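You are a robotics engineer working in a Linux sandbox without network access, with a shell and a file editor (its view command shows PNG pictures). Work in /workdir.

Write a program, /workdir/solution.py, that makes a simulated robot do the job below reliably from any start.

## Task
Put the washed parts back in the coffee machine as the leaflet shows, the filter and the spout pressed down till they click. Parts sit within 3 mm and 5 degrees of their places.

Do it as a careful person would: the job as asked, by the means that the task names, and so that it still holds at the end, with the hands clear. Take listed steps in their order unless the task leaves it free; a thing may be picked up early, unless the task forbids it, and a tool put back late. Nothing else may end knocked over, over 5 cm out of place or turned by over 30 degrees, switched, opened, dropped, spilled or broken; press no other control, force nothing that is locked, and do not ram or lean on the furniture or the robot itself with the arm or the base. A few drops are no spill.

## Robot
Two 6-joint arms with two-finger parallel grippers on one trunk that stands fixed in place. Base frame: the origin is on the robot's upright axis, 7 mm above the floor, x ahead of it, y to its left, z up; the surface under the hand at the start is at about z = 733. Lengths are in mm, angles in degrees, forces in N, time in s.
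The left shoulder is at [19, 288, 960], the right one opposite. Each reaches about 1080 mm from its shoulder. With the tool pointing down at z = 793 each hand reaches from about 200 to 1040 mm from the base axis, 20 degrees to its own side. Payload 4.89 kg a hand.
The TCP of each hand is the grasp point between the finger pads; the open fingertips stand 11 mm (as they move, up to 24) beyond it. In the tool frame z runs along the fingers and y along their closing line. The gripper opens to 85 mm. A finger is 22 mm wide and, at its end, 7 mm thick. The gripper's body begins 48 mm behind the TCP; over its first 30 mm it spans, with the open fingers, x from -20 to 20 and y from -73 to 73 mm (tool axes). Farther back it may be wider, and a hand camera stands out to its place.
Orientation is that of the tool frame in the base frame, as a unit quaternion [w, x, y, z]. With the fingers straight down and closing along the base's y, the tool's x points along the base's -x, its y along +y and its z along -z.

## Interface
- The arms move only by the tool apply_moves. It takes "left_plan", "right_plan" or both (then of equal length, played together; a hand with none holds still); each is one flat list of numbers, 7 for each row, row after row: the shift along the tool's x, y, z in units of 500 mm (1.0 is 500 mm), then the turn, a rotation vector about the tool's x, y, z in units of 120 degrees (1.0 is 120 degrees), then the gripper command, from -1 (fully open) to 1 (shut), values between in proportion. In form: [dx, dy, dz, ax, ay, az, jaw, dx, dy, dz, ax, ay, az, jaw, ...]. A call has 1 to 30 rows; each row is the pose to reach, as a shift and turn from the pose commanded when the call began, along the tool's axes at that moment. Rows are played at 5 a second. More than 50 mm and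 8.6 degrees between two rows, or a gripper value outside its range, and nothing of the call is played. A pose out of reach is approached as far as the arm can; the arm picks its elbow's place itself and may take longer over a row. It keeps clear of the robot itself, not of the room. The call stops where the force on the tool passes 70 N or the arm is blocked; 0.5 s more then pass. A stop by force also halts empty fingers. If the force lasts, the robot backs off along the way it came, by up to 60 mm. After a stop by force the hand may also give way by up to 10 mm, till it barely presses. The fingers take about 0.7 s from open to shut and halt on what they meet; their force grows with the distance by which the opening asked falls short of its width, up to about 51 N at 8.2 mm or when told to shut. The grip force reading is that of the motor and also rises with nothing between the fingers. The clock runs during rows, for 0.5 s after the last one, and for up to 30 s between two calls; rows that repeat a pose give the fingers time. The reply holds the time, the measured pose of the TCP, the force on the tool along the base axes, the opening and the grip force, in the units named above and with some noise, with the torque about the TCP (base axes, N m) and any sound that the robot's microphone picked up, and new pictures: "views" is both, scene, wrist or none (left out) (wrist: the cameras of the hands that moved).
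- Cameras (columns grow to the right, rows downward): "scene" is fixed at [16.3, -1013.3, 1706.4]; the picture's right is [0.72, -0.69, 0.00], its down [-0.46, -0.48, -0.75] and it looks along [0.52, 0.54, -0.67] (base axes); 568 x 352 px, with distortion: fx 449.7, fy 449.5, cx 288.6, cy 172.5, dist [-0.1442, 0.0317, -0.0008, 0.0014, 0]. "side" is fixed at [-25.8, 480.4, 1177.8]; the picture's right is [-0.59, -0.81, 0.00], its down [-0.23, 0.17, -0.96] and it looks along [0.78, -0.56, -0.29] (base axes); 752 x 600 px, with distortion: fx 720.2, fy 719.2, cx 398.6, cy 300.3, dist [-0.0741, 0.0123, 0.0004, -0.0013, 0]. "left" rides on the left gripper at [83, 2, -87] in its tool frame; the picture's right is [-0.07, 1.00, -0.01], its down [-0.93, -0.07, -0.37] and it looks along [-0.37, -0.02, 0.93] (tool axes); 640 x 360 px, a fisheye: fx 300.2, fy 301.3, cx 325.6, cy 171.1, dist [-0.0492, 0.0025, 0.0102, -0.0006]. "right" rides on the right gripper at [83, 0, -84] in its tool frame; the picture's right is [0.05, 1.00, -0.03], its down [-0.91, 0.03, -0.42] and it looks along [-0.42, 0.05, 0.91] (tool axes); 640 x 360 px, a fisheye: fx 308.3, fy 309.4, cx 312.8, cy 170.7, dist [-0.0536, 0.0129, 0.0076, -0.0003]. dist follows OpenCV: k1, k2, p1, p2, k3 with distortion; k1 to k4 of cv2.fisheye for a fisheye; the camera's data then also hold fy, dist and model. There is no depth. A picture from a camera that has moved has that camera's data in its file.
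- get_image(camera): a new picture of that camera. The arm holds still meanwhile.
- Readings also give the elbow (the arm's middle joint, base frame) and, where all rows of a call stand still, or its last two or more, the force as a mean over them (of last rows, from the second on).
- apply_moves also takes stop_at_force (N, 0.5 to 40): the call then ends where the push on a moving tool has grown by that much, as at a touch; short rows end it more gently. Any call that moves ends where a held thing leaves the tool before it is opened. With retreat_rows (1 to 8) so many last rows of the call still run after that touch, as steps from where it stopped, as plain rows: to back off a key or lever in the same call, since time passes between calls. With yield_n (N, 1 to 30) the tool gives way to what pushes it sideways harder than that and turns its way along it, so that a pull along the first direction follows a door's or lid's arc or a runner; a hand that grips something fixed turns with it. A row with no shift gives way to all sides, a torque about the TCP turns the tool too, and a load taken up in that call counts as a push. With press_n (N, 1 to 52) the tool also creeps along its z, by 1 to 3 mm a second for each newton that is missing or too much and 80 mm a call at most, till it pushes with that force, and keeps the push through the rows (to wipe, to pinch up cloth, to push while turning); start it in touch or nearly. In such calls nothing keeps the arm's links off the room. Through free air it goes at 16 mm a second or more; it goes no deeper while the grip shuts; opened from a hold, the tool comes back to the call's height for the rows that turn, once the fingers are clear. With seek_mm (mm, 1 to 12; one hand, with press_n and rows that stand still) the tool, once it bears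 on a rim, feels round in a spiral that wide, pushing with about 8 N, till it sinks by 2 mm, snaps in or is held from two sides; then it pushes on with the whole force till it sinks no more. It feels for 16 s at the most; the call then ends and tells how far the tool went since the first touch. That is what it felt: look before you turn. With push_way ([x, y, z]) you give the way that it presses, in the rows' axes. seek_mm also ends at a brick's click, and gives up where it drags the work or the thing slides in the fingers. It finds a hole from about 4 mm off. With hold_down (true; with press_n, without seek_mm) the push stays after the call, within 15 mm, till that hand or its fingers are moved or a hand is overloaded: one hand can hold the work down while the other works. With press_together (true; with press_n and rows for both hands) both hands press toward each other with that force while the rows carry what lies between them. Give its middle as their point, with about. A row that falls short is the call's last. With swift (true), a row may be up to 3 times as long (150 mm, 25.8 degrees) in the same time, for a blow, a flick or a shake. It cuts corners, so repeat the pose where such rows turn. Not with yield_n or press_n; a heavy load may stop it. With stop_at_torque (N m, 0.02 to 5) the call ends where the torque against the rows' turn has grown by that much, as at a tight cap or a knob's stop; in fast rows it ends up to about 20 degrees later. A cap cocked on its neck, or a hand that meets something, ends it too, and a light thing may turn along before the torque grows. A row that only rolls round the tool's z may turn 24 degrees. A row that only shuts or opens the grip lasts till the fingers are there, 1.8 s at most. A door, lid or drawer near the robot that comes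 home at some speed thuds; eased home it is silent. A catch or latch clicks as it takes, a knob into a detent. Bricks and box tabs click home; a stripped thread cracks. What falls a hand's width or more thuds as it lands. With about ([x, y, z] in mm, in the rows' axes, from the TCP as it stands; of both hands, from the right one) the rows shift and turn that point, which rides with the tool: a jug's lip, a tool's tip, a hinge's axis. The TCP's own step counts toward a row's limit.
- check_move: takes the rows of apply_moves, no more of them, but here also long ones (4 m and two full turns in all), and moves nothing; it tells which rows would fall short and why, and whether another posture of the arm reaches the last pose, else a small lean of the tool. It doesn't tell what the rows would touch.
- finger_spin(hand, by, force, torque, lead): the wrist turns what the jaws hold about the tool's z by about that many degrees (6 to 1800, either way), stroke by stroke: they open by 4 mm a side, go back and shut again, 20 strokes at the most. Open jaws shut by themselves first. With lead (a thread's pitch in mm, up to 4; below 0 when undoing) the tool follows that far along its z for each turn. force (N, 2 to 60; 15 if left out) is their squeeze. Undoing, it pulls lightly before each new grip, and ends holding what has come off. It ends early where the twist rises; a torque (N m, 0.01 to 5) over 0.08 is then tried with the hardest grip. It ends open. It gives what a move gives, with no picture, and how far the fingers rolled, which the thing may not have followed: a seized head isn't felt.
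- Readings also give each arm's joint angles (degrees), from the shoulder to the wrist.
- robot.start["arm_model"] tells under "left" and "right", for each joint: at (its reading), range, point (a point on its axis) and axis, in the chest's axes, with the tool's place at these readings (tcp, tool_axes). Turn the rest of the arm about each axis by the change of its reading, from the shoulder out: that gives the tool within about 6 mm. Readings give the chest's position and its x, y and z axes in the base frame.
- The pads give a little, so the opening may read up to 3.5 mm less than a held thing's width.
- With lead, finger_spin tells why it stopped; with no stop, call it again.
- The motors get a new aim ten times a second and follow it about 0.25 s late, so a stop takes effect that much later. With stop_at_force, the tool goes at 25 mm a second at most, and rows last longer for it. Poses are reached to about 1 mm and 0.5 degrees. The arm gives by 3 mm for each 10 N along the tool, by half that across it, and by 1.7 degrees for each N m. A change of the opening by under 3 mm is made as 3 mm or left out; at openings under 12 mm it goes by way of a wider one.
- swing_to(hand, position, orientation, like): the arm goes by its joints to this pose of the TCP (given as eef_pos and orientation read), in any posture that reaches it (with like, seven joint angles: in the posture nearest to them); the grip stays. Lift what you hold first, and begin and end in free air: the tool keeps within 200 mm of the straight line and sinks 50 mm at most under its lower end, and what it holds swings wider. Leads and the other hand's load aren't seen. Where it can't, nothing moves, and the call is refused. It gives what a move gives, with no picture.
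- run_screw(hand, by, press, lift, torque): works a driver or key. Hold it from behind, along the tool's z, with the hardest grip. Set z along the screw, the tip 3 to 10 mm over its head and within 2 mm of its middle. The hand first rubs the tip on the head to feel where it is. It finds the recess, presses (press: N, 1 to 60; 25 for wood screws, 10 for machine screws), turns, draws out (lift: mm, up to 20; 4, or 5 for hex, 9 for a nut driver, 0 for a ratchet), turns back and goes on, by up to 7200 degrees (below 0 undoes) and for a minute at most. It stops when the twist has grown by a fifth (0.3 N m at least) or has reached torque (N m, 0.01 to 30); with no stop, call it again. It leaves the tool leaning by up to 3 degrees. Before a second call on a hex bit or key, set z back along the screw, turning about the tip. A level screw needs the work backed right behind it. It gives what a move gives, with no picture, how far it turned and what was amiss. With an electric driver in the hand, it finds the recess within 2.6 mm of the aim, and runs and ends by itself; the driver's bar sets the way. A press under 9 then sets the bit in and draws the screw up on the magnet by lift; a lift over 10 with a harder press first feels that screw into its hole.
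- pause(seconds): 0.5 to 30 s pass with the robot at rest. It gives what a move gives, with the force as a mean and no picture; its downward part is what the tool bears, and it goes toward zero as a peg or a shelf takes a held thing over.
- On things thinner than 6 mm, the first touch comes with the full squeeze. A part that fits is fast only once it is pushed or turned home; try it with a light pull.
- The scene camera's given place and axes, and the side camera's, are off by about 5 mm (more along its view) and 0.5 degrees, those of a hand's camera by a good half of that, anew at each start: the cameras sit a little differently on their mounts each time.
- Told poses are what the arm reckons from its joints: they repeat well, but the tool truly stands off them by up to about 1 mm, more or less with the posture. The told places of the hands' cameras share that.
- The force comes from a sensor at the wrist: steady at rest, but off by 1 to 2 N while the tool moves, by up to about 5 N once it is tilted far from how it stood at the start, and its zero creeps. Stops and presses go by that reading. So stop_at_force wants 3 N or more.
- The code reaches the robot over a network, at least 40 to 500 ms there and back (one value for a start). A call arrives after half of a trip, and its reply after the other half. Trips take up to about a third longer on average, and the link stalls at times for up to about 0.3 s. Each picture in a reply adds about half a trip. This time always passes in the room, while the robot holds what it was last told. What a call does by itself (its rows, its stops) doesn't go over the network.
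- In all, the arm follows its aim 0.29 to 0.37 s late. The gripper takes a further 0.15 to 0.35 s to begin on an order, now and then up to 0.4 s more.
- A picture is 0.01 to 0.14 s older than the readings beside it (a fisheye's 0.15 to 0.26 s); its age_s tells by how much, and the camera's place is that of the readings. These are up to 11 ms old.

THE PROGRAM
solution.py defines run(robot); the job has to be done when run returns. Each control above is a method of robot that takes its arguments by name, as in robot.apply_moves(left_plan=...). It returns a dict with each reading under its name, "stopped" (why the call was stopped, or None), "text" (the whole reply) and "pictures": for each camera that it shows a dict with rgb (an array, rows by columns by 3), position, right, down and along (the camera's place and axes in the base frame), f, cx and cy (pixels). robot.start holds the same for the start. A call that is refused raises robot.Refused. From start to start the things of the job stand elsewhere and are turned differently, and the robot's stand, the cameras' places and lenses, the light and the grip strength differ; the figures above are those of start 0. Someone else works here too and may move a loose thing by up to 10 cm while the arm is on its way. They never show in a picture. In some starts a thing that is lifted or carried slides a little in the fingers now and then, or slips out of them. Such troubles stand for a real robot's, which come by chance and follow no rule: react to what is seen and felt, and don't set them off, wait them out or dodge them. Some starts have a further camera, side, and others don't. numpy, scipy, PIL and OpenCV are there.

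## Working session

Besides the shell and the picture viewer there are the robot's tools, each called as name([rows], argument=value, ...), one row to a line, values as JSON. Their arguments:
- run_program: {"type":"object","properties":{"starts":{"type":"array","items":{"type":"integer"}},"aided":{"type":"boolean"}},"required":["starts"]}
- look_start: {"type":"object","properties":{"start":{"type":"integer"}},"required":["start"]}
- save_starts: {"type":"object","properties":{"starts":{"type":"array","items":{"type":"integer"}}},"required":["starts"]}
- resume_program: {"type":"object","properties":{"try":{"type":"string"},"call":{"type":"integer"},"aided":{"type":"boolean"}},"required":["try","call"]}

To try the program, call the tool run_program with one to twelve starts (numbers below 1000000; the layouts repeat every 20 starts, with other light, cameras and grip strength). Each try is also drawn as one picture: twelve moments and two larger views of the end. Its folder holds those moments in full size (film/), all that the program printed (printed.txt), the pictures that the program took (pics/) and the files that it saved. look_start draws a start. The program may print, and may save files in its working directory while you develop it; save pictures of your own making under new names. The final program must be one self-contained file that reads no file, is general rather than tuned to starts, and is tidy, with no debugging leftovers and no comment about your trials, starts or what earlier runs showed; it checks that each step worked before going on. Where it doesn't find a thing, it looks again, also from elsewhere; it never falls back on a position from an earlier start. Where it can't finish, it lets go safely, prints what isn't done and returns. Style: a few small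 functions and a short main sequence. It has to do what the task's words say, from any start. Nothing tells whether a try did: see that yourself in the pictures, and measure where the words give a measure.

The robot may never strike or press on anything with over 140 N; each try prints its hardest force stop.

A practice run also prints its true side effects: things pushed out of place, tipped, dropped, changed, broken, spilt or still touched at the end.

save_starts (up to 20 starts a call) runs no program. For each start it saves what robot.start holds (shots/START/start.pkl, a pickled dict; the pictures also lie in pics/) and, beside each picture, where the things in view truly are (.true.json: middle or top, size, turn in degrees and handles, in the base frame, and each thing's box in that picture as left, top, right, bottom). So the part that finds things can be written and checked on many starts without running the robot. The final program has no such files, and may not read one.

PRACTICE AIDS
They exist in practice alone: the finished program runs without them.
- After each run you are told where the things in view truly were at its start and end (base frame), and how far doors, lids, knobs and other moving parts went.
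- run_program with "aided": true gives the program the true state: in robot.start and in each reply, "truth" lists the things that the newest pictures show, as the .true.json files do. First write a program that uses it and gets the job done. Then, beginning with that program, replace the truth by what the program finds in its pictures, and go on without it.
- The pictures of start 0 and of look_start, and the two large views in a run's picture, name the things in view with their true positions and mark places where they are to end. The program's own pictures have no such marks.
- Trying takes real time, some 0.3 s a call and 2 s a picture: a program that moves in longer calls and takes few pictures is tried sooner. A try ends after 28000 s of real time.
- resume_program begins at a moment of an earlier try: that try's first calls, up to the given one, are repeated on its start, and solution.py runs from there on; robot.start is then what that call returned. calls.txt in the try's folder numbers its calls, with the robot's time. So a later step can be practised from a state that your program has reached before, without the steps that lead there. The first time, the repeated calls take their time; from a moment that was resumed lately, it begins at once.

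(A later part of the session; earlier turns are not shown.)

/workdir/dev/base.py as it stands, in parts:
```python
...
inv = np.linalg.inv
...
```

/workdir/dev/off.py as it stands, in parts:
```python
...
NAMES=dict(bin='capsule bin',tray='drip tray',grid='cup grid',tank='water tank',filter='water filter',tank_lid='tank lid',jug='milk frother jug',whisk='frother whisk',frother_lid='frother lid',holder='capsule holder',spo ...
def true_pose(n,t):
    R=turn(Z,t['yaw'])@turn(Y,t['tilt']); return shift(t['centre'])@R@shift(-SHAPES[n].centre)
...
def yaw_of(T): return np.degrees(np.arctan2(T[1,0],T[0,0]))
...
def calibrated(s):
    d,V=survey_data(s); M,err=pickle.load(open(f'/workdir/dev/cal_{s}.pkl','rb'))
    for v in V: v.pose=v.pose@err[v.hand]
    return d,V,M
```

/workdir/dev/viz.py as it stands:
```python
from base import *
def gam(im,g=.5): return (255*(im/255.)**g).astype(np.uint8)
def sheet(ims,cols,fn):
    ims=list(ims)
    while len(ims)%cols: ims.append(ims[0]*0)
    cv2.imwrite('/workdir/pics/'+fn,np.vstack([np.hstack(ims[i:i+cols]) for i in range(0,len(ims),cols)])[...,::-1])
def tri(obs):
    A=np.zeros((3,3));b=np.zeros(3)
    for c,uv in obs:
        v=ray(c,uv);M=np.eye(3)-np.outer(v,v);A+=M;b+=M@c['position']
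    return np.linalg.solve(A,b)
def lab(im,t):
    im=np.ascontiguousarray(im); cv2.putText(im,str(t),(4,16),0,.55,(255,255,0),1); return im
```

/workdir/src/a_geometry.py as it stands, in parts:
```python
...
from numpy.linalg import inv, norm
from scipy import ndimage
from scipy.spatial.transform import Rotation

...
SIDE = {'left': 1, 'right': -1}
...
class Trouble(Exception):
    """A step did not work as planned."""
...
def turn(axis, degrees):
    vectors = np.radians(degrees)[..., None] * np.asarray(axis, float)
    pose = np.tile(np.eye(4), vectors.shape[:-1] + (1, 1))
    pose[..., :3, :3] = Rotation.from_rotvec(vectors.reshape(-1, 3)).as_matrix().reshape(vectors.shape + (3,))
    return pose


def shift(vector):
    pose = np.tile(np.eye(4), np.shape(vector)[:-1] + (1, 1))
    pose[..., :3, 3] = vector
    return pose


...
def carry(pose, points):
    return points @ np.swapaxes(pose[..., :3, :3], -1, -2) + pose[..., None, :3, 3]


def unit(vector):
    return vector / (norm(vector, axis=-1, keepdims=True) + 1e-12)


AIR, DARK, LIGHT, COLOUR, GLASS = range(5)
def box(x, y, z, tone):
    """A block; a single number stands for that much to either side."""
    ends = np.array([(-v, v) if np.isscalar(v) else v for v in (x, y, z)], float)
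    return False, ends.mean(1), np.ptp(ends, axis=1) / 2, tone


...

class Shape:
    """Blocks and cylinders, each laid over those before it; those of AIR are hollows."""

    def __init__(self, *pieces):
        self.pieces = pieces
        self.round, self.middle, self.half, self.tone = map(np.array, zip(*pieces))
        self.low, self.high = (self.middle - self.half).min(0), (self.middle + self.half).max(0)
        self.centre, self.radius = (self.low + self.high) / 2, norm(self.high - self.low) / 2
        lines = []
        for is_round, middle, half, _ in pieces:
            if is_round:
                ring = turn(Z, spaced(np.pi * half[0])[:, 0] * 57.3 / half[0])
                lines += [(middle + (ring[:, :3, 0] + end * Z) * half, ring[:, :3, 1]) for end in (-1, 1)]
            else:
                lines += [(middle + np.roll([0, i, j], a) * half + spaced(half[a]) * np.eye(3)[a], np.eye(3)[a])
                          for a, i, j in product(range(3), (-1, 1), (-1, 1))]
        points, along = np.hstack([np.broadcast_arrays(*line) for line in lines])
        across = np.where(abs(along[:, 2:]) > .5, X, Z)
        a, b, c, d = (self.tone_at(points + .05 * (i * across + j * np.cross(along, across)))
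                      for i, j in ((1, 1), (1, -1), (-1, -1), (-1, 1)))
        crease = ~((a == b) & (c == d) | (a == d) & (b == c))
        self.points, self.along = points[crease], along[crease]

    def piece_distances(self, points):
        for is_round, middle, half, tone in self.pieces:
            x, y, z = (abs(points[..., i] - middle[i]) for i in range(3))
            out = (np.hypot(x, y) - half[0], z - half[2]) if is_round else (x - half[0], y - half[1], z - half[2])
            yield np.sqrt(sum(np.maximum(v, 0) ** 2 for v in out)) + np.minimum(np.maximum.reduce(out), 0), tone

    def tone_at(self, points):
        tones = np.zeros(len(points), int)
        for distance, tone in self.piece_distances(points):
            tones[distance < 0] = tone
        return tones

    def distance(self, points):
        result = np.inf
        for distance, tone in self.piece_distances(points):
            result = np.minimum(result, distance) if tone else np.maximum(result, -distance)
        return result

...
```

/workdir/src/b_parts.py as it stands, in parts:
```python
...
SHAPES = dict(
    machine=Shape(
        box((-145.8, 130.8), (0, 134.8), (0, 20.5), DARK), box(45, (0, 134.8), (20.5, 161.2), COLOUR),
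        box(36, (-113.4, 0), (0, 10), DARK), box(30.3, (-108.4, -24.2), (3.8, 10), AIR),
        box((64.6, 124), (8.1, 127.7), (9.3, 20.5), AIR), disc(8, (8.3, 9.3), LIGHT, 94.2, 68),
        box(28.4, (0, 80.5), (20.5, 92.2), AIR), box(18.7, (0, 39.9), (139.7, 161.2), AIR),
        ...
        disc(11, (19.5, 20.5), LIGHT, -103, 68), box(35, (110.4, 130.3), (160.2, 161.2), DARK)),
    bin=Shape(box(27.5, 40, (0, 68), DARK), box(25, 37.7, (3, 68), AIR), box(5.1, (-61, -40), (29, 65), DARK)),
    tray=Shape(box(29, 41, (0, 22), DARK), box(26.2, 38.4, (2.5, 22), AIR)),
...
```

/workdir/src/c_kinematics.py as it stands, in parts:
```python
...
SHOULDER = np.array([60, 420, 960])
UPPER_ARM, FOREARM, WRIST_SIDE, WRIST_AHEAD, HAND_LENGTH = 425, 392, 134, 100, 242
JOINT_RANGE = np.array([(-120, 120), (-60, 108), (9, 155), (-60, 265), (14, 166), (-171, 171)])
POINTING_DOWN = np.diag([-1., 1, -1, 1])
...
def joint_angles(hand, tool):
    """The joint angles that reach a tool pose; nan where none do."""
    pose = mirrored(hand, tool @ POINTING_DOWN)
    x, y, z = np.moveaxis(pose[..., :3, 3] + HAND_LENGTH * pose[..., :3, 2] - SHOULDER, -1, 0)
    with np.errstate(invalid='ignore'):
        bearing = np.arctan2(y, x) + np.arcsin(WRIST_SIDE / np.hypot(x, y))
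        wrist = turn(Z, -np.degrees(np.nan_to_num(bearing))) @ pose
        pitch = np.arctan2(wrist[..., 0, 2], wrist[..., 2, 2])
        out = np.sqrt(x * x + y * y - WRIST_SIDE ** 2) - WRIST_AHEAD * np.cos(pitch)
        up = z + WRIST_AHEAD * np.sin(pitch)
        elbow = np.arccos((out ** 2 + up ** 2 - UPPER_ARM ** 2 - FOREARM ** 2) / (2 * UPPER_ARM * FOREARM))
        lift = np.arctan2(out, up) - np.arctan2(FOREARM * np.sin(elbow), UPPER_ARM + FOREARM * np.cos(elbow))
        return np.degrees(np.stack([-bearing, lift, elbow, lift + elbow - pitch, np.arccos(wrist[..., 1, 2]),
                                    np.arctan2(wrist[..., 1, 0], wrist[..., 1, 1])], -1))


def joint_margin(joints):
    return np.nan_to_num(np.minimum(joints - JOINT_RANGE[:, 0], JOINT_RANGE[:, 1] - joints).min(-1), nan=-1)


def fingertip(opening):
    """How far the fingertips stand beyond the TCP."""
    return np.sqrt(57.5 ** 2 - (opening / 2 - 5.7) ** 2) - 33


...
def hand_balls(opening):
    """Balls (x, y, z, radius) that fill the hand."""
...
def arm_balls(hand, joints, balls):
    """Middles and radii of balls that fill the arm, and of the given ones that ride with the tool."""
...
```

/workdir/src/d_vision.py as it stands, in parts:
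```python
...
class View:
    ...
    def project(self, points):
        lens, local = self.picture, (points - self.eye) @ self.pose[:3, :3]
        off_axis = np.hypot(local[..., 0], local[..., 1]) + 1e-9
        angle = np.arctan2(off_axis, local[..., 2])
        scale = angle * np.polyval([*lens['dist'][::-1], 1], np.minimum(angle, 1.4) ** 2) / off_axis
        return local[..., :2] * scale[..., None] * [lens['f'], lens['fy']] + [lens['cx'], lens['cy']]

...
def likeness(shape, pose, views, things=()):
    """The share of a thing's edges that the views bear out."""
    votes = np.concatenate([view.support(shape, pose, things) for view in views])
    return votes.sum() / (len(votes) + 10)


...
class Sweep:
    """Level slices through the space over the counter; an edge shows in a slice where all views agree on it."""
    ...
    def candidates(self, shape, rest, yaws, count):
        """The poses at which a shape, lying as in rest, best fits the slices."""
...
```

View /workdir/pics/hm.png

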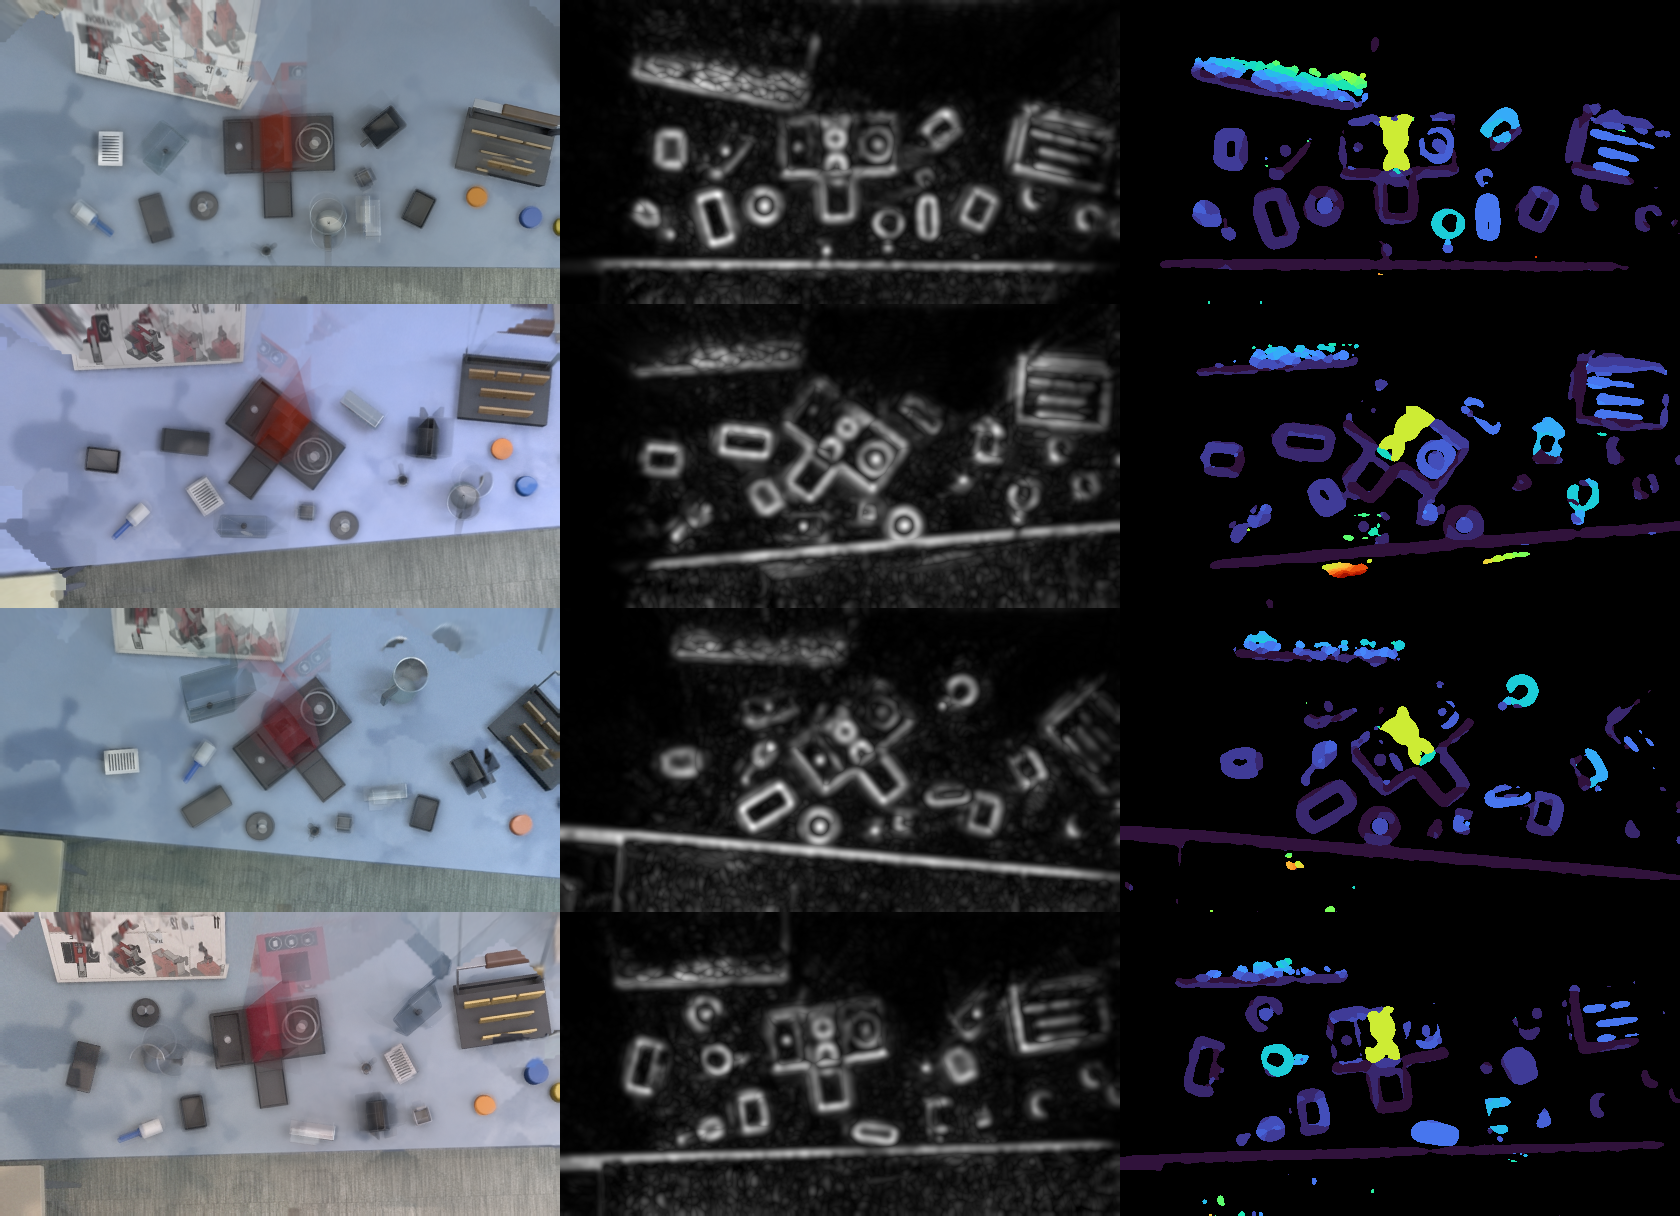

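```bash
cd /workdir/dev && cat > d4.py <<'E'
from off import *
cv2.setNumThreads(1)
ims=[]; S=Shape(box(210,(0,2),(0,303),LIGHT))
for s in map(int,sys.argv[2:]):
    d,V,M=calibrated(s); t0=time.time(); m=d['red']; F=turn(Z,np.degrees(np.arctan2(m[1],m[0])))
    sw=Sweep(V,F@shift([1050,0,M[2,3]]),(250,700)); th=[(SHAPES['machine'],M)]
    c=[fit(S,T,V,th,reaches=(10,8,6,4,3)) for T in sw.candidates(S,turn(X,-30),np.arange(0,360,2),6)]
    l=np.array([likeness(S,T,V,th) for T in c]); T=c[l.argmax()]; L=d['truth'].get('coffee machine leaflet')
    print(s,l,L and (carry(inv(T),np.array(L['centre']))[0].round(),round(L['yaw']-yaw_of(T))),round(time.time()-t0),flush=True)
E
export OMP_NUM_THREADS=1; python3 d4.py a 0 1 2 3 4 5 6 7 8 9 > o1 2>&1 & python3 d4.py b 10 11 12 13 14 15 16 17 18 19 > o2 2>&1; wait; cat o1 o2
```

```text
0 [0.37 0.36 0.38 0.37 0.37 0.36] (array([   2., -143.,   69.]), -180) 3
1 [0.38 0.36 0.37 0.37 0.34 0.31] (array([  -3., -143.,   68.]), -181) 4
2 [0.4  0.22 0.36 0.25 0.9  0.31] (array([ -1.,  15., 162.]), 0) 4
3 [0.17 0.22 0.2  0.24 0.2  0.19] (array([233., 206., 271.]), -8) 3
4 [0.85 0.85 0.36 0.36 0.36 0.32] (array([ -5.,  16., 161.]), 0) 3
5 [0.33 0.3  0.3  0.29 0.31 0.29] (array([  19., -143.,   70.]), -180) 4
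6 [0.42 0.41 0.38 0.41 0.39 0.39] (array([  23., -141.,   71.]), -180) 3
7 [0.4  0.45 0.42 0.46 0.39 0.37] (array([   1., -142.,   69.]), -180) 4
8 [0.36 0.34 0.33 0.36 0.36 0.32] (array([  -8., -143.,   69.]), -180) 3
9 [0.8  0.72 0.48 0.47 0.26 0.28] (array([ -2.,  16., 161.]), 0) 3
10 [0.33 0.4  0.38 0.33 0.37 0.87] (array([ -4.,  13., 160.]), 0) 3
11 [0.37 0.37 0.38 0.39 0.76 0.76] (array([ -1.,  16., 161.]), 0) 3
12 [0.35 0.37 0.36 0.35 0.32 0.32] (array([   4., -145.,   69.]), -180) 3
13 [0.31 0.34 0.38 0.86 0.3  0.86] (array([ -0.,  15., 160.]), 0) 3
14 [0.81 0.79 0.42 0.73 0.4  0.4 ] (array([ -1.,  13., 158.]), 1) 3
15 [0.38 0.4  0.34 0.34 0.33 0.33] (array([   1., -141.,   70.]), -180) 3
16 [0.47 0.5  0.45 0.4  0.43 0.45] (array([   2., -142.,   69.]), -179) 3
17 [0.75 0.75 0.46 0.2  0.25 0.42] (array([ -2.,  14., 160.]), 0) 3
18 [0.3  0.28 0.28 0.24 0.29 0.25] (array([  -3., -143.,   68.]), -181) 4
19 [0.35 0.35 0.33 0.36 0.34 0.9 ] (array([ -2.,  15., 162.]), 1) 3
```

```bash
cd /workdir/dev && sed -i 's/np.arange(0,360,2),6/np.arange(-150,-30,1.5),4/; s/(0,303)/(0,303.5)/' d4.py && export OMP_NUM_THREADS=1; python3 d4.py a 0 1 2 3 4 5 6 7 8 9 > o1 2>&1 & python3 d4.py b 10 11 12 13 14 15 16 17 18 19 > o2 2>&1; wait; cat o1 o2
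```

```text
0 [0.85 0.55 0.56 0.54] (array([ -8.,  15., 160.]), 0) 2
1 [0.21 0.87 0.21 0.77] (array([ -3.,  15., 159.]), 1) 2
2 [0.9  0.74 0.5  0.46] (array([ -1.,  15., 162.]), 0) 2
3 [0.24 0.17 0.23 0.18] (array([233., 206., 271.]), -8) 2
4 [0.87 0.87 0.87 0.53] (array([ -6.,  15., 161.]), 0) 2
5 [0.75 0.75 0.69 0.74] (array([ -6.,  14., 160.]), 0) 2
6 [0.83 0.83 0.21 0.21] (array([ -4.,  12., 160.]), 0) 2
7 [0.89 0.89 0.79 0.53] (array([ -1.,  15., 160.]), 0) 2
8 [0.84 0.83 0.46 0.52] (array([ -3.,  15., 160.]), 0) 2
9 [0.8  0.49 0.47 0.5 ] (array([ -2.,  15., 161.]), 0) 2
10 [0.88 0.87 0.19 0.17] (array([ -4.,  13., 160.]), 0) 2
11 [0.76 0.49 0.49 0.47] (array([ -7.,  14., 160.]), 0) 2
12 [0.82 0.85 0.74 0.51] (array([ -8.,  14., 161.]), 0) 2
13 [0.86 0.86 0.69 0.43] (array([ -0.,  15., 160.]), 0) 2
14 [0.81 0.73 0.52 0.5 ] (array([ -1.,  13., 158.]), 0) 2
15 [0.82 0.82 0.21 0.33] (array([ -5.,  13., 159.]), 1) 2
16 [0.87 0.87 0.57 0.55] (array([ -1.,  16., 160.]), 1) 1
17 [0.75 0.75 0.48 0.43] (array([ -2.,  14., 160.]), 0) 2
18 [0.19 0.17 0.18 0.79] (array([ -2.,  16., 159.]), 0) 2
19 [0.91 0.91 0.9  0.58] (array([ -2.,  15., 162.]), 1) 2
```

```bash
cd /workdir && df -h . | tail -1 && python3 - <<'E'
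import re
p='src/a_geometry.py'; s=open(p).read()
s=s.replace("from scipy import ndimage\nfrom scipy.spatial.transform import Rotation","from scipy import ndimage, sparse\nfrom scipy.sparse.csgraph import dijkstra\nfrom scipy.spatial import ConvexHull\nfrom scipy.spatial.transform import Rotation")
s=s.replace("""        self.points, self.along = points[crease], along[crease]
""","""        self.points, self.along = points[crease], along[crease]
        headroom = np.outer((self.tone == AIR) & (self.tone_at(self.middle + (self.half + .1) * Z) == AIR), 40 * Z)
        self.pieces = list(zip(self.round, self.middle + headroom, self.half + headroom, self.tone))
""")
s=s.replace("""            yield np.sqrt(sum(np.maximum(v, 0) ** 2 for v in out)) + np.minimum(np.maximum.reduce(out), 0), tone
""","""            yield corner_distance(*out), tone
""")
s=s.replace("np.maximum(result, -distance)","corner_distance(result, -distance)")
s=s.replace("""class Shape:""",'''def corner_distance(*outside):
    """The signed distance from a body, given those from its faces, which stand at right angles."""
    return np.sqrt(sum(np.maximum(v, 0) ** 2 for v in outside)) + np.minimum(np.maximum.reduce(outside), 0)


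class Shape:''')
open(p,'w').write(s)
p='src/c_kinematics.py'; s=open(p).read()
s=s.replace("(9, 155)","(17, 155)").replace("""UPPER_ARM, FOREARM, WRIST_SIDE, WRIST_AHEAD, HAND_LENGTH = 425, 392, 134, 100, 242""","""UPPER_ARM, FOREARM, STRETCH, WRIST_SIDE, WRIST_AHEAD, HAND_LENGTH = 425, 392, 809, 134, 100, 242""")
s=s.replace("""        out = np.sqrt(x * x + y * y - WRIST_SIDE ** 2) - WRIST_AHEAD * np.cos(pitch)
        up = z + WRIST_AHEAD * np.sin(pitch)
""","""        up = z + WRIST_AHEAD * np.sin(pitch)
        out = np.sqrt(x * x + y * y - WRIST_SIDE ** 2) - WRIST_AHEAD * np.cos(pitch)
        out = np.minimum(out, np.sqrt(STRETCH ** 2 - up ** 2))
""").replace("The joint angles that reach a tool pose; nan where none do.","The joint angles for a tool pose; for one that is too far, those of the arm stretched toward it.")
open(p,'w').write(s)
p='src/b_parts.py'; s=open(p).read()
s=s.replace("    bin=Shape(","    leaflet=Shape(box(210, (0, 2), (0, 303.5), LIGHT)),\n    bin=Shape(")
s=s.rstrip()+'''


@dataclass
class Part:
    base: str  # the thing that it sits in
    seat: tuple  # its place, in that thing's frame
    mouth: tuple  # from there to where it just enters its seat
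    entry: tuple  # from there to where it is well clear of the machine
    symmetry: int  # how many turns about its upright look alike
    holds: list  # each: x, y, z to which the pads reach, the bearing of their faces, the width between them
    button: tuple = None  # where it is pressed till it clicks


ROUND = 24
PARTS = dict(  # in the leaflet's order
    bin=Part('machine', (0, 40.3, 20.5), (0, -80.5, 1.8), (0, -105, 12), 1,
             [(0, -57, 38, 90, 10), (0, 0, 40, 90, 55), (0, 0, 25, 90, 55)]),
    tray=Part('machine', (0, -66.3, 3.8), (0, 0, 6.2), (0, -18, 28), 2,
              [(0, y, z, 90, 58) for y, z in ((0, 10), (0, 16), (25, 8), (25, 16))]),
    grid=Part('tray', (0, 0, 15), (0, 0, 7), (0, -18, 28), 2,
              [(0, y, z, 90, 58) for y in (0, 25) for z in (6.5, 12.5)]),
    tank=Part('machine', (94.3, 67.9, 9.3), (0, 0, 11.2), (6, 0, 33), 2,
              [(0, 0, 100, 90, 58), (27.7, 0, 102, 90, 3), (0, 30, 65, 90, 58), (0, 0, 25, 90, 58)]),
    filter=Part('tank', (0, 0, 3), (0, 0, 12), (0, 0, 142), ROUND,
                [(0, 0, 86, 0, 13), (0, 0, 68, 0, 13), (0, 0, 22, 0, 34)], (0, 0, 108)),
    tank_lid=Part('tank', (0, 0, 118), (0, 0, 7), (14, 0, 28), 2,
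                  [(0, y, z, 90, 58) for y in (0, 30) for z in (6.5, 12.5)]),
    jug=Part('machine', (-103, 68, 20.5), (0, 0, 8.4), (-5, 0, 30), 1,
             [(0, 0, 52, bearing, 70) for bearing in (-50, -25, 0, 25, 50)] + [(0, 0, 30, 0, 70), (-56, 0, 50, 0, 14)]),
    whisk=Part('jug', (0, 0, 3.5), (0, 0, 12), (0, 0, 96), ROUND,
               [(0, 0, 48, 0, 12), (0, 0, 38, 0, 12), (0, 0, 14, 0, 12)]),
    frother_lid=Part('jug', (0, 0, 74.3), (0, 0, 5.7), (0, 0, 26), ROUND, [(0, 0, 12, 0, 22), (0, 0, 13, 0, 72)]),
    holder=Part('machine', (0, 85, 132.4), (0, 0, 28.8), (0, 0, 50), 1,
                [(0, 16, 33, 90, 22), (0, 16, 33, 0, 6), (0, 0, 8, 90, 38), (0, 0, 8, 0, 38), (0, 0, 22, 90, 38)]),
    spout=Part('machine', (0, -12.2, 119.7), (0, 0, 20), (0, 0, 62), 1,
               [(0, y, z, 90, 36) for y in (-30, -7, 30) for z in (21, 38)], (0, 32, 42)))


'''
open(p,'w').write(s)
E
cat > src/e_planning.py <<'E'
# ---------------------------------------------------------------- planning

BACK_OFF = shift(-55 * Z)
LIFT = shift(25 * Z)
ROOMY = 25


class Scene:
    """Where things are believed to be."""

    def __init__(self):
        self.poses, self.counter, self.border = {}, 740, np.array([[0, 0, 1e3]])

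    def things(self, *but):
        return [(SHAPES[name], pose) for name, pose in self.poses.items() if name not in but]

    def middle(self, name):
        return carry(self.poses[name], SHAPES[name].centre)[0]

    def goal(self, name):
        """The pose that a part is to have, turned like the machine."""
        part = PARTS[name]
        return nearest(self.poses[part.base] @ shift(part.seat) @ likes(name), self.poses['machine'])

    def outside(self, points):
        """How far points lie beyond the stretch of counter that the job's things stand on."""
        return (points[..., :2] @ self.border[:, :2].T + self.border[:, 2]).max(-1)

    def gaps(self, middles, radii, things, limit=ROOMY):
        gaps = np.zeros(middles.shape[:-1]) + radii + limit
        for shape, pose in things:
            near = norm(middles - carry(pose, shape.centre), axis=-1) < shape.radius + gaps
            gaps[near] = np.minimum(gaps[near], shape.distance(carry(inv(pose), middles[near])))
        return gaps - radii

    def clearance(self, middles, radii, *but):
        """How far sets of balls stay from the counter, from the known things and from the clutter around them."""
        ground = self.counter + np.clip(self.outside(middles) - 110, 0, 115)
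        return np.minimum(self.gaps(middles, radii, self.things(*but)), middles[..., 2] - ground - radii).min(-1)

    def free_spots(self, name):
        """Roomy places on the counter for a part, each with the room to spare."""
        grid = np.stack(np.meshgrid(range(400, 1100, 15), range(-800, 600, 15), self.counter), -1).reshape(-1, 3)
        room = self.gaps(grid[:, None] + [8 * Z, 50 * Z], 0, self.things(name), 120).min(1)
        room = np.minimum(room, 30 - self.outside(grid)) - SHAPES[name].radius
        while room.max() > 5:
            spot = grid[room.argmax()]
            yield spot, room.max()
            room[norm(grid - spot, axis=1) < 70] = 0


def likes(name):
    """The turns that leave a part looking the same."""
    return turn(Z, np.linspace(0, 360, PARTS[name].symmetry, endpoint=False))


def nearest(poses, model):
    return poses[(poses * model)[:, :3, :3].sum((1, 2)).argmax()]


@lru_cache
def rests(name, firmness=0):
    """The ways in which a part can lie on the counter, upright first, with its weight that far within its foot."""
    shape = SHAPES[name]
    cloud = np.stack(np.meshgrid(*np.linspace(shape.low, shape.high, 50).T), -1).reshape(-1, 3)
    balance = cloud[shape.tone_at(cloud) != AIR].mean(0)
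    faces = ConvexHull(shape.points - balance).equations
    found = []
    for down in [-Z, *faces[np.argsort(-faces[:, 3]), :3]]:
        tip = turn(unit(np.cross(Z, down) + 1e-6 * Y), np.degrees(np.arccos(np.clip(-down[2], -1, 1))))
        height = ((shape.points - balance) @ down).max()
        foot = carry(inv(tip), firmness * turn(Z, np.arange(0, 360, 45))[:, :3, 0] - height * Z)
        stable = (foot @ faces[:, :3].T + faces[:, 3]).max() < .05
        if stable and all((rest @ likes(name) @ np.r_[down, 0])[:, 2].min() > -.95 for rest in found):
            found.append(shift(height * Z) @ tip @ shift(-balance))
    return np.array(found)


@dataclass
class Grasp:
    pose: np.ndarray  # of the tool, in the part's frame
    width: int
    cost: float


@lru_cache
def grasps(name):
    """The ways to hold a part; the more of the pads bears on it, and the nearer its middle, the cheaper."""
    shape, found = SHAPES[name], []
    for (x, y, z, bearing, width), lean, flip in product(PARTS[name].holds, range(-170, 181, 10), (0, 180)):
        tip, hand = fingertip(width), turn(Y, lean) @ POINTING_DOWN @ turn(Z, flip)
        rise = np.copysign(11 * abs(hand[2, :3]).sum(), -hand[2, 2])
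        pose = shift([x, y, z + rise]) @ turn(Z, bearing) @ hand @ shift((11 - tip) * Z)
        pad = np.array(list(product(range(-10, 11, 2), [width / 2 - 1], tip - np.arange(1, 36, 2))))
        touch, balls = pad[shape.tone_at(carry(pose, pad)) != AIR], hand_balls(width + 2)
        if len(touch) > 6 and (shape.distance(carry(pose, balls[:, :3])) - balls[:, 3]).min() > 0:
            found.append(Grasp(pose, width, (2 + np.hypot(x, y) / 20) / norm(touch.std(0))))
    return found


def reach_cost(hand, tools, entry):
    """How awkward it is to work at these tool poses, and the joint angles there, backed off and at the entry."""
    joints = joint_angles(hand, np.array([tools, tools @ BACK_OFF, entry @ tools]))
    margin = joint_margin(joints).min(0)
    feasible = (margin > 2) & (np.ptp(joints, axis=0).max(-1) < 60)
    return np.where(feasible, 5 * (1 + tools[..., 2, 2]) + 5 / (5 + abs(margin)), np.inf), joints


def station_costs(scene, name, pose, entry=LIFT, slack=None):
    """For each hand, grasp and like turn: the cost of handling a part at this pose. With slack, by which the
    fingers open there, what is in their way counts too."""
    tools = pose @ likes(name) @ np.array([grasp.pose for grasp in grasps(name)])[:, None]
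    widths, own = np.array([(grasp.width, grasp.cost) for grasp in grasps(name)]).T[..., None] + 0 * tools[..., 0, 0]
    costs = np.full((2, *widths.shape), np.inf)
    for (hand, row), width in product(zip(SIDE, costs), np.unique(widths)):
        chosen = (widths == width) & (tools[..., 2, 2] < -.3)
        cost, joints = reach_cost(hand, tools[chosen], entry)
        clear, reached = 2, np.isfinite(cost)
        if slack:
            balls = np.unique(np.vstack([hand_balls(width + 6), hand_balls(min(85, width + slack))]), axis=0)
            clear = scene.clearance(*arm_balls(hand, joints[:, reached], balls), name).min(0)
        cost[reached] += np.where(clear > 1.5, 4 / (2 + abs(clear)), np.inf)
        row[chosen] = cost + own[chosen]
    return costs


def cheapest_chain(costs):
    """Stations and grasps by turns that lead from station 0 to station 1."""
    links = sparse.csr_matrix(np.nan_to_num(costs, posinf=0))
    onward = dijkstra(sparse.bmat([[None, links], [links.T, None]]), indices=1, return_predecessors=True)[1]
    chain = [0]
    while onward[chain[-1]] >= 0:
        chain.append(onward[chain[-1]])
    return chain[::2], [node - len(costs) for node in chain[1::2]]


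def plan(scene, name):
    """The next move of a part toward its seat, if need be by way of the counter: the hand, the grasp, the part's
    pose as taken, its pose as put down, and whether that is the seat."""
    goal = scene.goal(name)
    poses, extra = [scene.poses[name], goal], [0, 0]
    entry = shift(goal[:3, :3] @ PARTS[name].entry)
    costs = [station_costs(scene, name, poses[0], LIFT, 16), station_costs(scene, name, goal, entry, 7)]
    checked, spots = {0, 1}, list(scene.free_spots(name))
    for rest in rests(name, 5):
        for (spot, room), yaw in product(spots, range(0, 360 // PARTS[name].symmetry, 30)):
            poses.append(shift(spot) @ turn(Z, yaw) @ rest)
            costs.append(station_costs(scene, name, poses[-1]))
            extra.append(10 / (10 + room))
        while True:
            stations, links = cheapest_chain(np.array([c.min(-1).ravel() + e for c, e in zip(costs, extra)]))
            if checked >= set(stations):
                break
            for k in set(stations) - checked:
                costs[k] = station_costs(scene, name, poses[k], LIFT, 16)
                checked.add(k)
        if links:
            side, index = divmod(links[0], len(grasps(name)))
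            taken, put = (poses[k] @ likes(name)[costs[k][side, index].argmin()] for k in stations[:2])
            return list(SIDE)[side], grasps(name)[index], taken, put, stations[1] == 1
    raise Trouble(f'no way to take the {name} to its seat')


def route(scene, hand, start, end, balls, *but):
    """Joint angles at the corners of a way up, across and down that keeps clear of things."""
    for rises in sorted(product(range(0, 400, 30), repeat=2), key=lambda pair: sum(pair) + max(pair)):
        corners = joint_angles(hand, np.array([start, *shift(np.outer(rises, Z)) @ [start, end], end]))
        path = np.vstack([np.linspace(a, b, 2 + int(norm((b - a) * [1, 1, .6, .4, .3, .15])))
                          for a, b in zip(corners, corners[1:])])
        middles, radii = arm_balls(hand, path, balls)
        clear = scene.clearance(middles, radii, *but)
        needed = [clear[k] - 1 + np.maximum(norm((middles - middles[k])[:, 0, :2], axis=1) - 10, 0) / 2 for k in (0, -1)]
        if (clear >= np.minimum(np.minimum(*needed), ROOMY - 1)).all():
            return corners
    raise Trouble('no clear way')


E
cat > dev/p1.py <<'E'
from off import *
PARK={h: shift([480, 380 * s, 1100]) @ turn(Y, -20) @ POINTING_DOWN for h, s in SIDE.items()}
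def scene_of(s):
    d=pickle.load(open(glob.glob(f'/workdir/runs/0[01]?_start{s}/survey.pkl')[0],'rb')); M,err=pickle.load(open(f'/workdir/dev/cal_{s}.pkl','rb'))
    sc=Scene(); sc.poses={n:true_pose(n,d['truth'][NAMES[n]]) for n in PARTS}; sc.counter=M[2,3]; sc.poses['machine']=M
    for n in PARTS: sc.poses[n][2,3]+=sc.counter-carry(sc.poses[n],SHAPES[n].points)[:,2].min()
    L=d['truth']['coffee machine leaflet']; sc.poses['leaflet']=shift(L['centre'])@turn(Z,L['yaw'])@turn(X,-30)@shift([0,-15,-160])
    sc.border=ConvexHull([sc.middle(n)[:2] for n in sc.poses]).equations
    return sc
tilt=lambda T: round(np.degrees(np.arccos(np.clip(-T[2,2],-1,1))))
if __name__=='__main__':
  if len(sys.argv)<2:
    for n in PARTS: print(n,len(grasps(n)),sorted({(g.width,round(float(g.cost),1)) for g in grasps(n)})[::3],-rests(n)[:,2,:3].round(1).ravel(),len(rests(n,5)))
  for s in map(int,sys.argv[1:]):
    sc=scene_of(s); t0=time.time(); out=[]; at=dict(PARK)
    for n in PARTS:
        o=n[:6]+':'
        try:
            for k in range(4):
                h,g,a,b,last=plan(sc,n); o+=f'{h[0].upper()}{g.width}/{tilt(a@g.pose)}'+(f'>{tilt(b@g.pose)}' if tilt(a@g.pose)!=tilt(b@g.pose) else '')
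                route(sc,h,at[h],a@g.pose@BACK_OFF,hand_balls(min(85,g.width+16)))
                P=carry(inv(g.pose),SHAPES[n].points[::3])
                route(sc,h,LIFT@a@g.pose,(shift(sc.goal(n)[:3,:3]@PARTS[n].entry) if last else LIFT)@b@g.pose,np.vstack([hand_balls(g.width),np.c_[P,0*P[:,0]]]),n)
                at=dict(PARK); at[h]=b@g.pose@BACK_OFF; sc.poses[n]=b
                if last: break
        except Trouble as e: o+='!!'+str(e)[:8]; sc.poses[n]=sc.goal(n); at=dict(PARK)
        out.append(o)
    print(s,*out,round(time.time()-t0),flush=True)
E
cd dev; export OMP_NUM_THREADS=1; python3 p1.py; python3 p1.py 0 14
```

```text
/dev/vda        252G  2.2G   79G   3% /
bin 110 [(10, 0.6), (10, 1.2), (55, 0.2)] [-0.  -0.  -1.  -1.  -0.  -0.   1.  -0.  -0.   0.  -0.   1.   0.  -0.8 -0.6  0.   1.  -0.   0.4 -0.9 -0.4 -0.4 -0.9 -0.4  0.  -1.  -0. ] 6
tray 252 [(58, 0.2), (58, 0.5), (58, 0.8)] [-0. -0. -1.  0. -0.  1. -1. -0. -0.  0.  1. -0.] 4
grid 140 [(58, 0.2), (58, 0.5), (58, 1.1)] [-0. -0. -1.  0. -0.  1. -1. -0. -0.  0. -1. -0.] 2
tank 80 [(3, 0.3), (58, 0.3)] [-0. -0. -1.  1. -0. -0.  0.  1. -0.  0. -0.  1.] 4
filter 154 [(13, 0.2), (34, 0.3)] [-0.  -0.  -1.   0.7  0.7 -0.   0.  -0.   1. ] 2
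tank_lid 132 [(58, 0.3), (58, 0.6), (58, 0.9)] [-0. -0. -1.  0. -0.  1. -1. -0. -0.  0. -1. -0.] 2
jug 394 [(14, 0.6)] [-0.  -0.  -1.  -0.4  0.9 -0.  -0.4 -0.9 -0.   0.  -0.   1.   1.  -0.2 -0.   1.   0.2 -0.  -0.6 -0.  -0.8 -0.6  0.4 -0.7 -0.6 -0.4 -0.7 -1.  -0.  -0. ] 5
whisk 134 [(12, 0.2)] [-0.  -0.  -1.   0.5 -0.9  0.2  0.  -0.   1. ] 2
frother_lid 68 [(22, 0.3), (72, 0.5)] [-0.  -0.  -1.   0.  -0.   1.  -0.6 -0.   0.8 -0.1  1.  -0. ] 2
holder 290 [(6, 0.3), (22, 0.6), (38, 0.4)] [-0.  -0.  -1.   0.   1.  -0.  -1.  -0.  -0.   1.  -0.  -0.   0.  -1.  -0.   0.  -0.6  0.8] 6
spout 202 [(36, 0.2), (36, 0.5)] [-0.  -0.  -1.   0.  -0.   1.   1.  -0.  -0.  -1.  -0.  -0.   0.   0.9 -0.5  0.   1.  -0.   0.  -1.  -0.   0.  -0.9 -0.3] 8
0 bin:L10/10!!no clear tray:L58/10 grid:R58/0 tank:R3/0 filter:R34/40>50R13/0 tank_l:R58/0 jug:L70/20 whisk:R12/10 frothe:R22/10 holder:L38/0R22/10 spout:R36/0 9
14 bin:L10/10 tray:L58/10 grid:R58/0 tank:R3/0 filter:R34/40>50R13/0 tank_l:R58/0 jug:!!no way t whisk:!!no way t frothe:R22/30 holder:R22/30 spout:L36/10 6
```

```bash
cd /workdir/dev; export OMP_NUM_THREADS=1; python3 p1.py 1 2 3 4 5 6 7 8 9 > o1 2>&1 & python3 p1.py 10 11 12 13 15 16 17 18 19 > o2 2>&1; wait; cat o1 o2
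```

```text
1 bin:!!no way t tray:R58/10!!no clear grid:R58/0 tank:R3/0 filter:R34/40>50R13/0!!no clear tank_l:L58/10R58/0 jug:L70/30 whisk:L12/30 frothe:R22/20 holder:R6/20 spout:L36/10 8
2 bin:L10/10 tray:R58/10 grid:R58/0 tank:R3/10 filter:!!no way t tank_l:R58/10 jug:L70/10 whisk:L12/10 frothe:L22/10 holder:L22/30 spout:R36/10 3
3 bin:R10/10!!no clear tray:R58/10!!no clear grid:R58/10 tank:R3/0 filter:R34/30>60R13/0 tank_l:R58/0 jug:L70/30 whisk:!!no way t frothe:R22/0 holder:R6/30 spout:R36/0 7
4 bin:L10/10 tray:R58/10 grid:R58/0 tank:R3/10 filter:!!no way t tank_l:R58/10 jug:L70/10 whisk:L12/0 frothe:L22/0 holder:L22/30 spout:L36/0 3
5 bin:L55/0L10/10 tray:R58/10 grid:L58/0 tank:R3/0 filter:!!no way t tank_l:R58/0 jug:!!no way t whisk:!!no way t frothe:R22/20!!no clear holder:L22/30 spout:L36/0 4
6 bin:R55/10R10/10 tray:R58/0 grid:R58/10 tank:R3/0 filter:R34/40>50R13/0 tank_l:R58/0 jug:R70/10 whisk:R12/0 frothe:R22/0 holder:R6/0 spout:R36/0 6
7 bin:R10/10!!no clear tray:R58/10 grid:R58/0 tank:!!no way t filter:!!no way t tank_l:R58/10 jug:R70/20 whisk:L12/10 frothe:L22/10 holder:R22/20 spout:R36/20 4
8 bin:R10/10!!no clear tray:R58/10 grid:R58/0 tank:R3/10 filter:R34/40>50R13/10 tank_l:R58/10 jug:L70/10 whisk:L12/10 frothe:R22/0 holder:!!no way t spout:L36/10R36/0 7
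9 bin:!!no way t tray:R58/10 grid:R58/0 tank:R3/0 filter:!!no way t tank_l:R58/0 jug:L70/20 whisk:R12/10 frothe:L22/20 holder:L38/0R22/10 spout:R36/0 6
10 bin:L10/10!!no clear tray:L58/10!!no clear grid:R58/0 tank:R3/10 filter:!!no way t tank_l:R58/10 jug:L70/10 whisk:L12/10 frothe:L22/10 holder:R22/30 spout:R36/0 8
11 bin:R10/10!!no clear tray:R58/10 grid:R58/0 tank:!!no way t filter:!!no way t tank_l:R58/20 jug:R70/10 whisk:L12/0 frothe:L22/0 holder:L6/40 spout:R36/0 5
12 bin:R10/10 tray:R58/10 grid:R58/0 tank:R3/30 filter:R13/40>50R13/10 tank_l:R58/10 jug:R70/0L70/30 whisk:L12/30 frothe:R22/20 holder:L38/0R22/20 spout:R36/0 5
13 bin:L10/10!!no clear tray:R58/10!!no clear grid:R58/0!!no clear tank:R3/10 filter:!!no way t tank_l:R58/10 jug:L70/10 whisk:L12/10 frothe:L22/10 holder:R22/40 spout:R36/0 7
15 bin:L55/0R10/10!!no clear tray:R58/10 grid:R58/0 tank:R3/10 filter:R34/40>50R13/10 tank_l:R58/10 jug:R70/10 whisk:L12/10 frothe:R22/0 holder:R22/10 spout:L36/0R36/0 7
16 bin:R10/10 tray:R58/10 grid:L58/0 tank:L3/20R3/10 filter:R34/40>50R13/10 tank_l:R58/10 jug:R70/0L70/30 whisk:L12/30 frothe:R22/30 holder:R6/40 spout:R36/0 5
17 bin:R10/10 tray:R58/10 grid:R58/0 tank:R3/10 filter:!!no way t tank_l:R58/10 jug:L70/30L70/10 whisk:L12/10 frothe:L22/10 holder:L6/40 spout:R36/10 3
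18 bin:R10/10 tray:R58/10!!no clear grid:R58/0 tank:R3/0 filter:R34/40>50R13/0!!no clear tank_l:R58/0 jug:L70/40 whisk:!!no way t frothe:R22/20 holder:L6/20R6/20 spout:R36/0 6
19 bin:R10/10 tray:R58/10 grid:L58/0 tank:L3/40 filter:R34/40>50R13/0 tank_l:R58/0 jug:R70/0L70/20 whisk:L12/20 frothe:L22/20 holder:L22/40 spout:R36/0 6
```

```bash
cd /workdir/dev; cat e4.py | head -60; cat v4.py; python3 -c "
import pickle
d=pickle.load(open('/workdir/shots/0/start.pkl','rb')); print([j['range'] for j in d['arm_model']['left']['joints']] if 'joints' in d['arm_model']['left'] else d['arm_model']['left'])"
```

```text
def tip(w): return 11 + np.sqrt(57.5 ** 2 - (37 - (85.4 - w) / 2) ** 2) - 44
def run(robot):
    th = truth(1)
    A = {h: Arm(robot, h) for h in SIGN}
    home = {h: pose(DOWN, [520, 330 * SIGN[h], 1050]) for h in SIGN}
    for h in SIGN: jgo(A[h], home[h])
    pics = []
    def shot(r, hand, name, held):
        o = 'left' if hand == 'right' else 'right'
        pics.append(dict(r['pictures'][hand], hand=hand, tool=read_pose(r, hand), width=r[hand + '_grip_width'], other=read_pose(r, o), owidth=r[o + '_grip_width'], name=name, held=held, G=G))
    # name, hand, closing dir in obj frame, width, tip height, tilt
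    G=np.eye(4)
    for R in (rot('z', 0) @ DOWN, rot('z', 90) @ DOWN):
        S = pose(R, [560, -60, 950]); jgo(A['right'], S)
        V = A['left'].view([540, 240, 1060], [540, -60, 1090], [0, 0, -1]); jgo(A['left'], V); shot(A['left'].go(V, V, views='wrist'), 'left', 'hand', 'right')
    for h in SIGN: jgo(A[h], home[h])
    for name, hand, cd, w, zt, tilt in [('cup grid', 'right', 0, 58, 4, 0), ('water filter', 'right', None, 34, 6, 0), ('milk frother jug', 'left', 90, 70, 55, 0), ('tank lid', 'left', 0, 58, 4, 0)]:
        t = th[name]; a = A[hand]; oh = 'left' if hand == 'right' else 'right'; b = A[oh]; s = SIGN[hand]
        O = pose(rot('z', t['yaw']), [*t['centre'][:2], 742])
        if 'jug' in name: O = O @ pose(p=[16.5, 0, 0])
        if cd is None:
            cd = 90
        yaw = (t['yaw'] + cd - 90 + 90) % 180 - 90
        R = rot('z', yaw) @ rot('y', -tilt) @ DOWN
        T = pose(R, O[:3, 3] + [0, 0, zt] - R[:, 2] * tip(w)); G = inv(T) @ O
        hi = up(T, 170); hi[0, 3] -= 3 * tilt
        jgo(a, hi, jaw=-1); shot(a.go(up(T, 70), up(T, 70), up(T, 70), views='wrist', jaw=1 - 2 * min(85, w + 26) / 85), hand, name, False)
        a.go(T, step=15); r = a.go(T, T, T, T, jaw=1); print(name, 'width', r[hand + '_grip_width'], r[hand + '_grip_force'], r[hand + '_contact_force'])
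        a.go(up(T, 60), hi, step=25)
        C = np.array([560, 0, 1000.])
        ctr = (G @ [0, 0, t['size'][2] / 2 * (name != 'water filter'), 1])[:3]
        d = 185 + (name == 'water tank') * 20
        first = True
        for lean, roll in ((0, 0), (0, -80 * s), (35, 0), (50, -50 * s) if 'filter' not in name else (0, 75 * s)):
            Rr = rot('x', -s * lean) @ rot('z', -roll) @ rot('y', -tilt) @ DOWN
            S = pose(Rr, C - Rr @ ctr)
            r = jgo(a, S)
            if first:
                r = a.go(S, S, views='wrist'); shot(r, hand, name, hand); print('  weight', r[hand + '_contact_force'])
                V = b.view(C + [-20, -s * d, -10], C + [0, 0, 20], [0, 0, -1]); jgo(b, V); first = False
            r = b.go(V, V, views='wrist'); shot(r, oh, name, hand)
            e = [np.linalg.norm((read_pose(r, h) - X)[:3, 3]).round(1) for h, X in ((hand, S), (oh, V))]
            if max(e) > 2: print('  short', e)
        jgo(b, home[oh]); jgo(a, hi); a.go(up(T, 60), up(T, 1), step=20); a.go(a.T, a.T, jaw=1 - 2 * min(85, w + 26) / 85); a.go(up(T, 70), hi); jgo(a, home[hand])
        pickle.dump(pics, open('pics.pkl', 'wb'))
from geo import *
pics=pickle.load(open('../runs/008_start1/pics.pkl','rb')); th=truth(1)
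ims=[];hs=[]
for i,c in enumerate(pics):
    if c['name']=='hand':
        X,Z=np.meshgrid(np.arange(-225,225,.5),np.arange(-330,40,.5))
        P=np.stack([X,0*X,Z] if i==0 else [0*X,X,Z],-1); uv=project(c,app(c['other'],P)).astype(np.float32)
        im=cv2.remap(gam(c['rgb']),uv[...,0],uv[...,1],cv2.INTER_CUBIC)
        for x in range(-200,201,50):
            for z in range(-300,1,50):
                p=((x+225)*2,(z+330)*2); cv2.circle(im,p,2,(255,0,0),-1)
                if x==-200 or z==0: cv2.putText(im,f'{x},{z}',p,0,.4,(255,0,0))
        hs.append(im); continue
    t=th[c['name']]
    if not c['held']: P=np.array(t['centre'])
    else: P=app((c['tool'] if c['held']==c['hand'] else c['other'])@c['G'],np.array([0,0,t['centre'][2]-742]))
    m=project(c,P); k=300/(1.1*max(np.linalg.norm(t['size']),90)/np.linalg.norm(P-c['position'])*305); k=max(k,.7)
    ims.append(lab(cv2.warpAffine(gam(c['rgb']),np.c_[-np.eye(2)*k,150+m*k],(300,300),flags=cv2.INTER_CUBIC),i))
cv2.imwrite('../pics/a.png',np.vstack([np.hstack(hs)]+[np.hstack(ims[i:i+6]) for i in range(0,24,6)])[...,::-1])
{'at': [17.26, 9.06, 0.0, 93.08, 102.14, 89.99, 17.28], 'range': [[-170.0, 170.0], [-95.0, 112.0], [0.0, 0.0], [2.0, 164.0], [-66.0, 273.0], [-170.0, 170.0], [-175.0, 175.0]], 'point': [[60.0, 420.0, 0.0], [19.1, 288.2, 0.0], [19.1, 288.2, 0.0], [121.9, 393.4, 419.7], [487.8, 279.7, 337.2], [450.1, 158.4, 337.2], [545.6, 128.7, 237.2]], 'axis': [[0.0, 0.0, -1.0], [0.2968, 0.955, 0.0], [0.0, 0.0, 0.0], [0.2968, 0.955, 0.0], [-0.2968, -0.955, 0.0], [0.955, -0.2968, 0.0], [0.0001, 0.0002, 1.0]], 'slides': [False, False, False, False, False, False, False], 'tcp': [545.6, 128.7, 95.2], 'tool_axes': [[-1.0, -0.0003, 0.0001], [-0.0003, 1.0, -0.0002], [-0.0001, -0.0002, -1.0]]}
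```

```bash
cd /workdir/dev; cat > v6.py <<'E'
from off import *
pics=pickle.load(open('../runs/008_start1/pics.pkl','rb')); hs=[]
sel=[]
for i,c in enumerate(pics):
    if c['held'] and c['held']!=c['hand']:
        e=carry(inv(c['other']),np.array(c['position']))[0]; print(i,c['name'],c['owidth'],e.round()); sel.append((i,e))
for i in map(int,sys.argv[1:]):
    c=pics[i]; e=carry(inv(c['other']),np.array(c['position']))[0]; ax=int(abs(e[0])>abs(e[1]))
    U,W=np.meshgrid(np.arange(-110,110,1/3),np.arange(-170,40,1/3))
    P=np.stack([U,0*U,W] if ax==0 else [0*U,U,W],-1); uv=B.project(c,carry(c['other'],P)).astype(np.float32)
    im=cv2.remap(gam(c['rgb'],.45),uv[...,0],uv[...,1],cv2.INTER_CUBIC)
    for b in hand_balls(round(c['owidth'])):
        k=e[1-ax]/(e[1-ax]-b[1-ax]); p=e+(b[:3]-e)*k
        if ax==0 and b[1]*e[1]<0 or ax==1 and b[1]<0: continue
        cv2.circle(im,(int((p[ax]+110)*3),int((p[2]+170)*3)),int(b[3]*3*k),(0,255,0),1)
    hs.append(lab(im,i))
sheet(hs,3,'a.png')
E
python3 v6.py 0 1 11
```

```text
0 hand 85.0 [  21.  300. -110.]
1 hand 85.0 [-300.   20. -110.]
4 cup grid 58.1 [ 20. 185.  26.]
5 cup grid 58.1 [186.  12.  26.]
6 cup grid 58.1 [ 21. 146. 130.]
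7 cup grid 58.1 [ 98.  57. 164.]
10 water filter 33.6 [ 21. 185.  38.]
11 water filter 33.6 [186.  13.  38.]
12 water filter 33.6 [ 20. 146. 144.]
13 water filter 33.6 [-174.   67.   38.]
16 milk frother jug 70.0 [  21. -185.   42.]
17 milk frother jug 70.0 [186. -12.  42.]
18 milk frother jug 70.0 [  20. -146.  147.]
19 milk frother jug 70.0 [ 99. -56. 180.]
22 tank lid 58.1 [  21. -185.   27.]
23 tank lid 58.1 [186. -12.  27.]
24 tank lid 58.1 [  21. -146.  131.]
25 tank lid 58.1 [ 98. -56. 165.]
```

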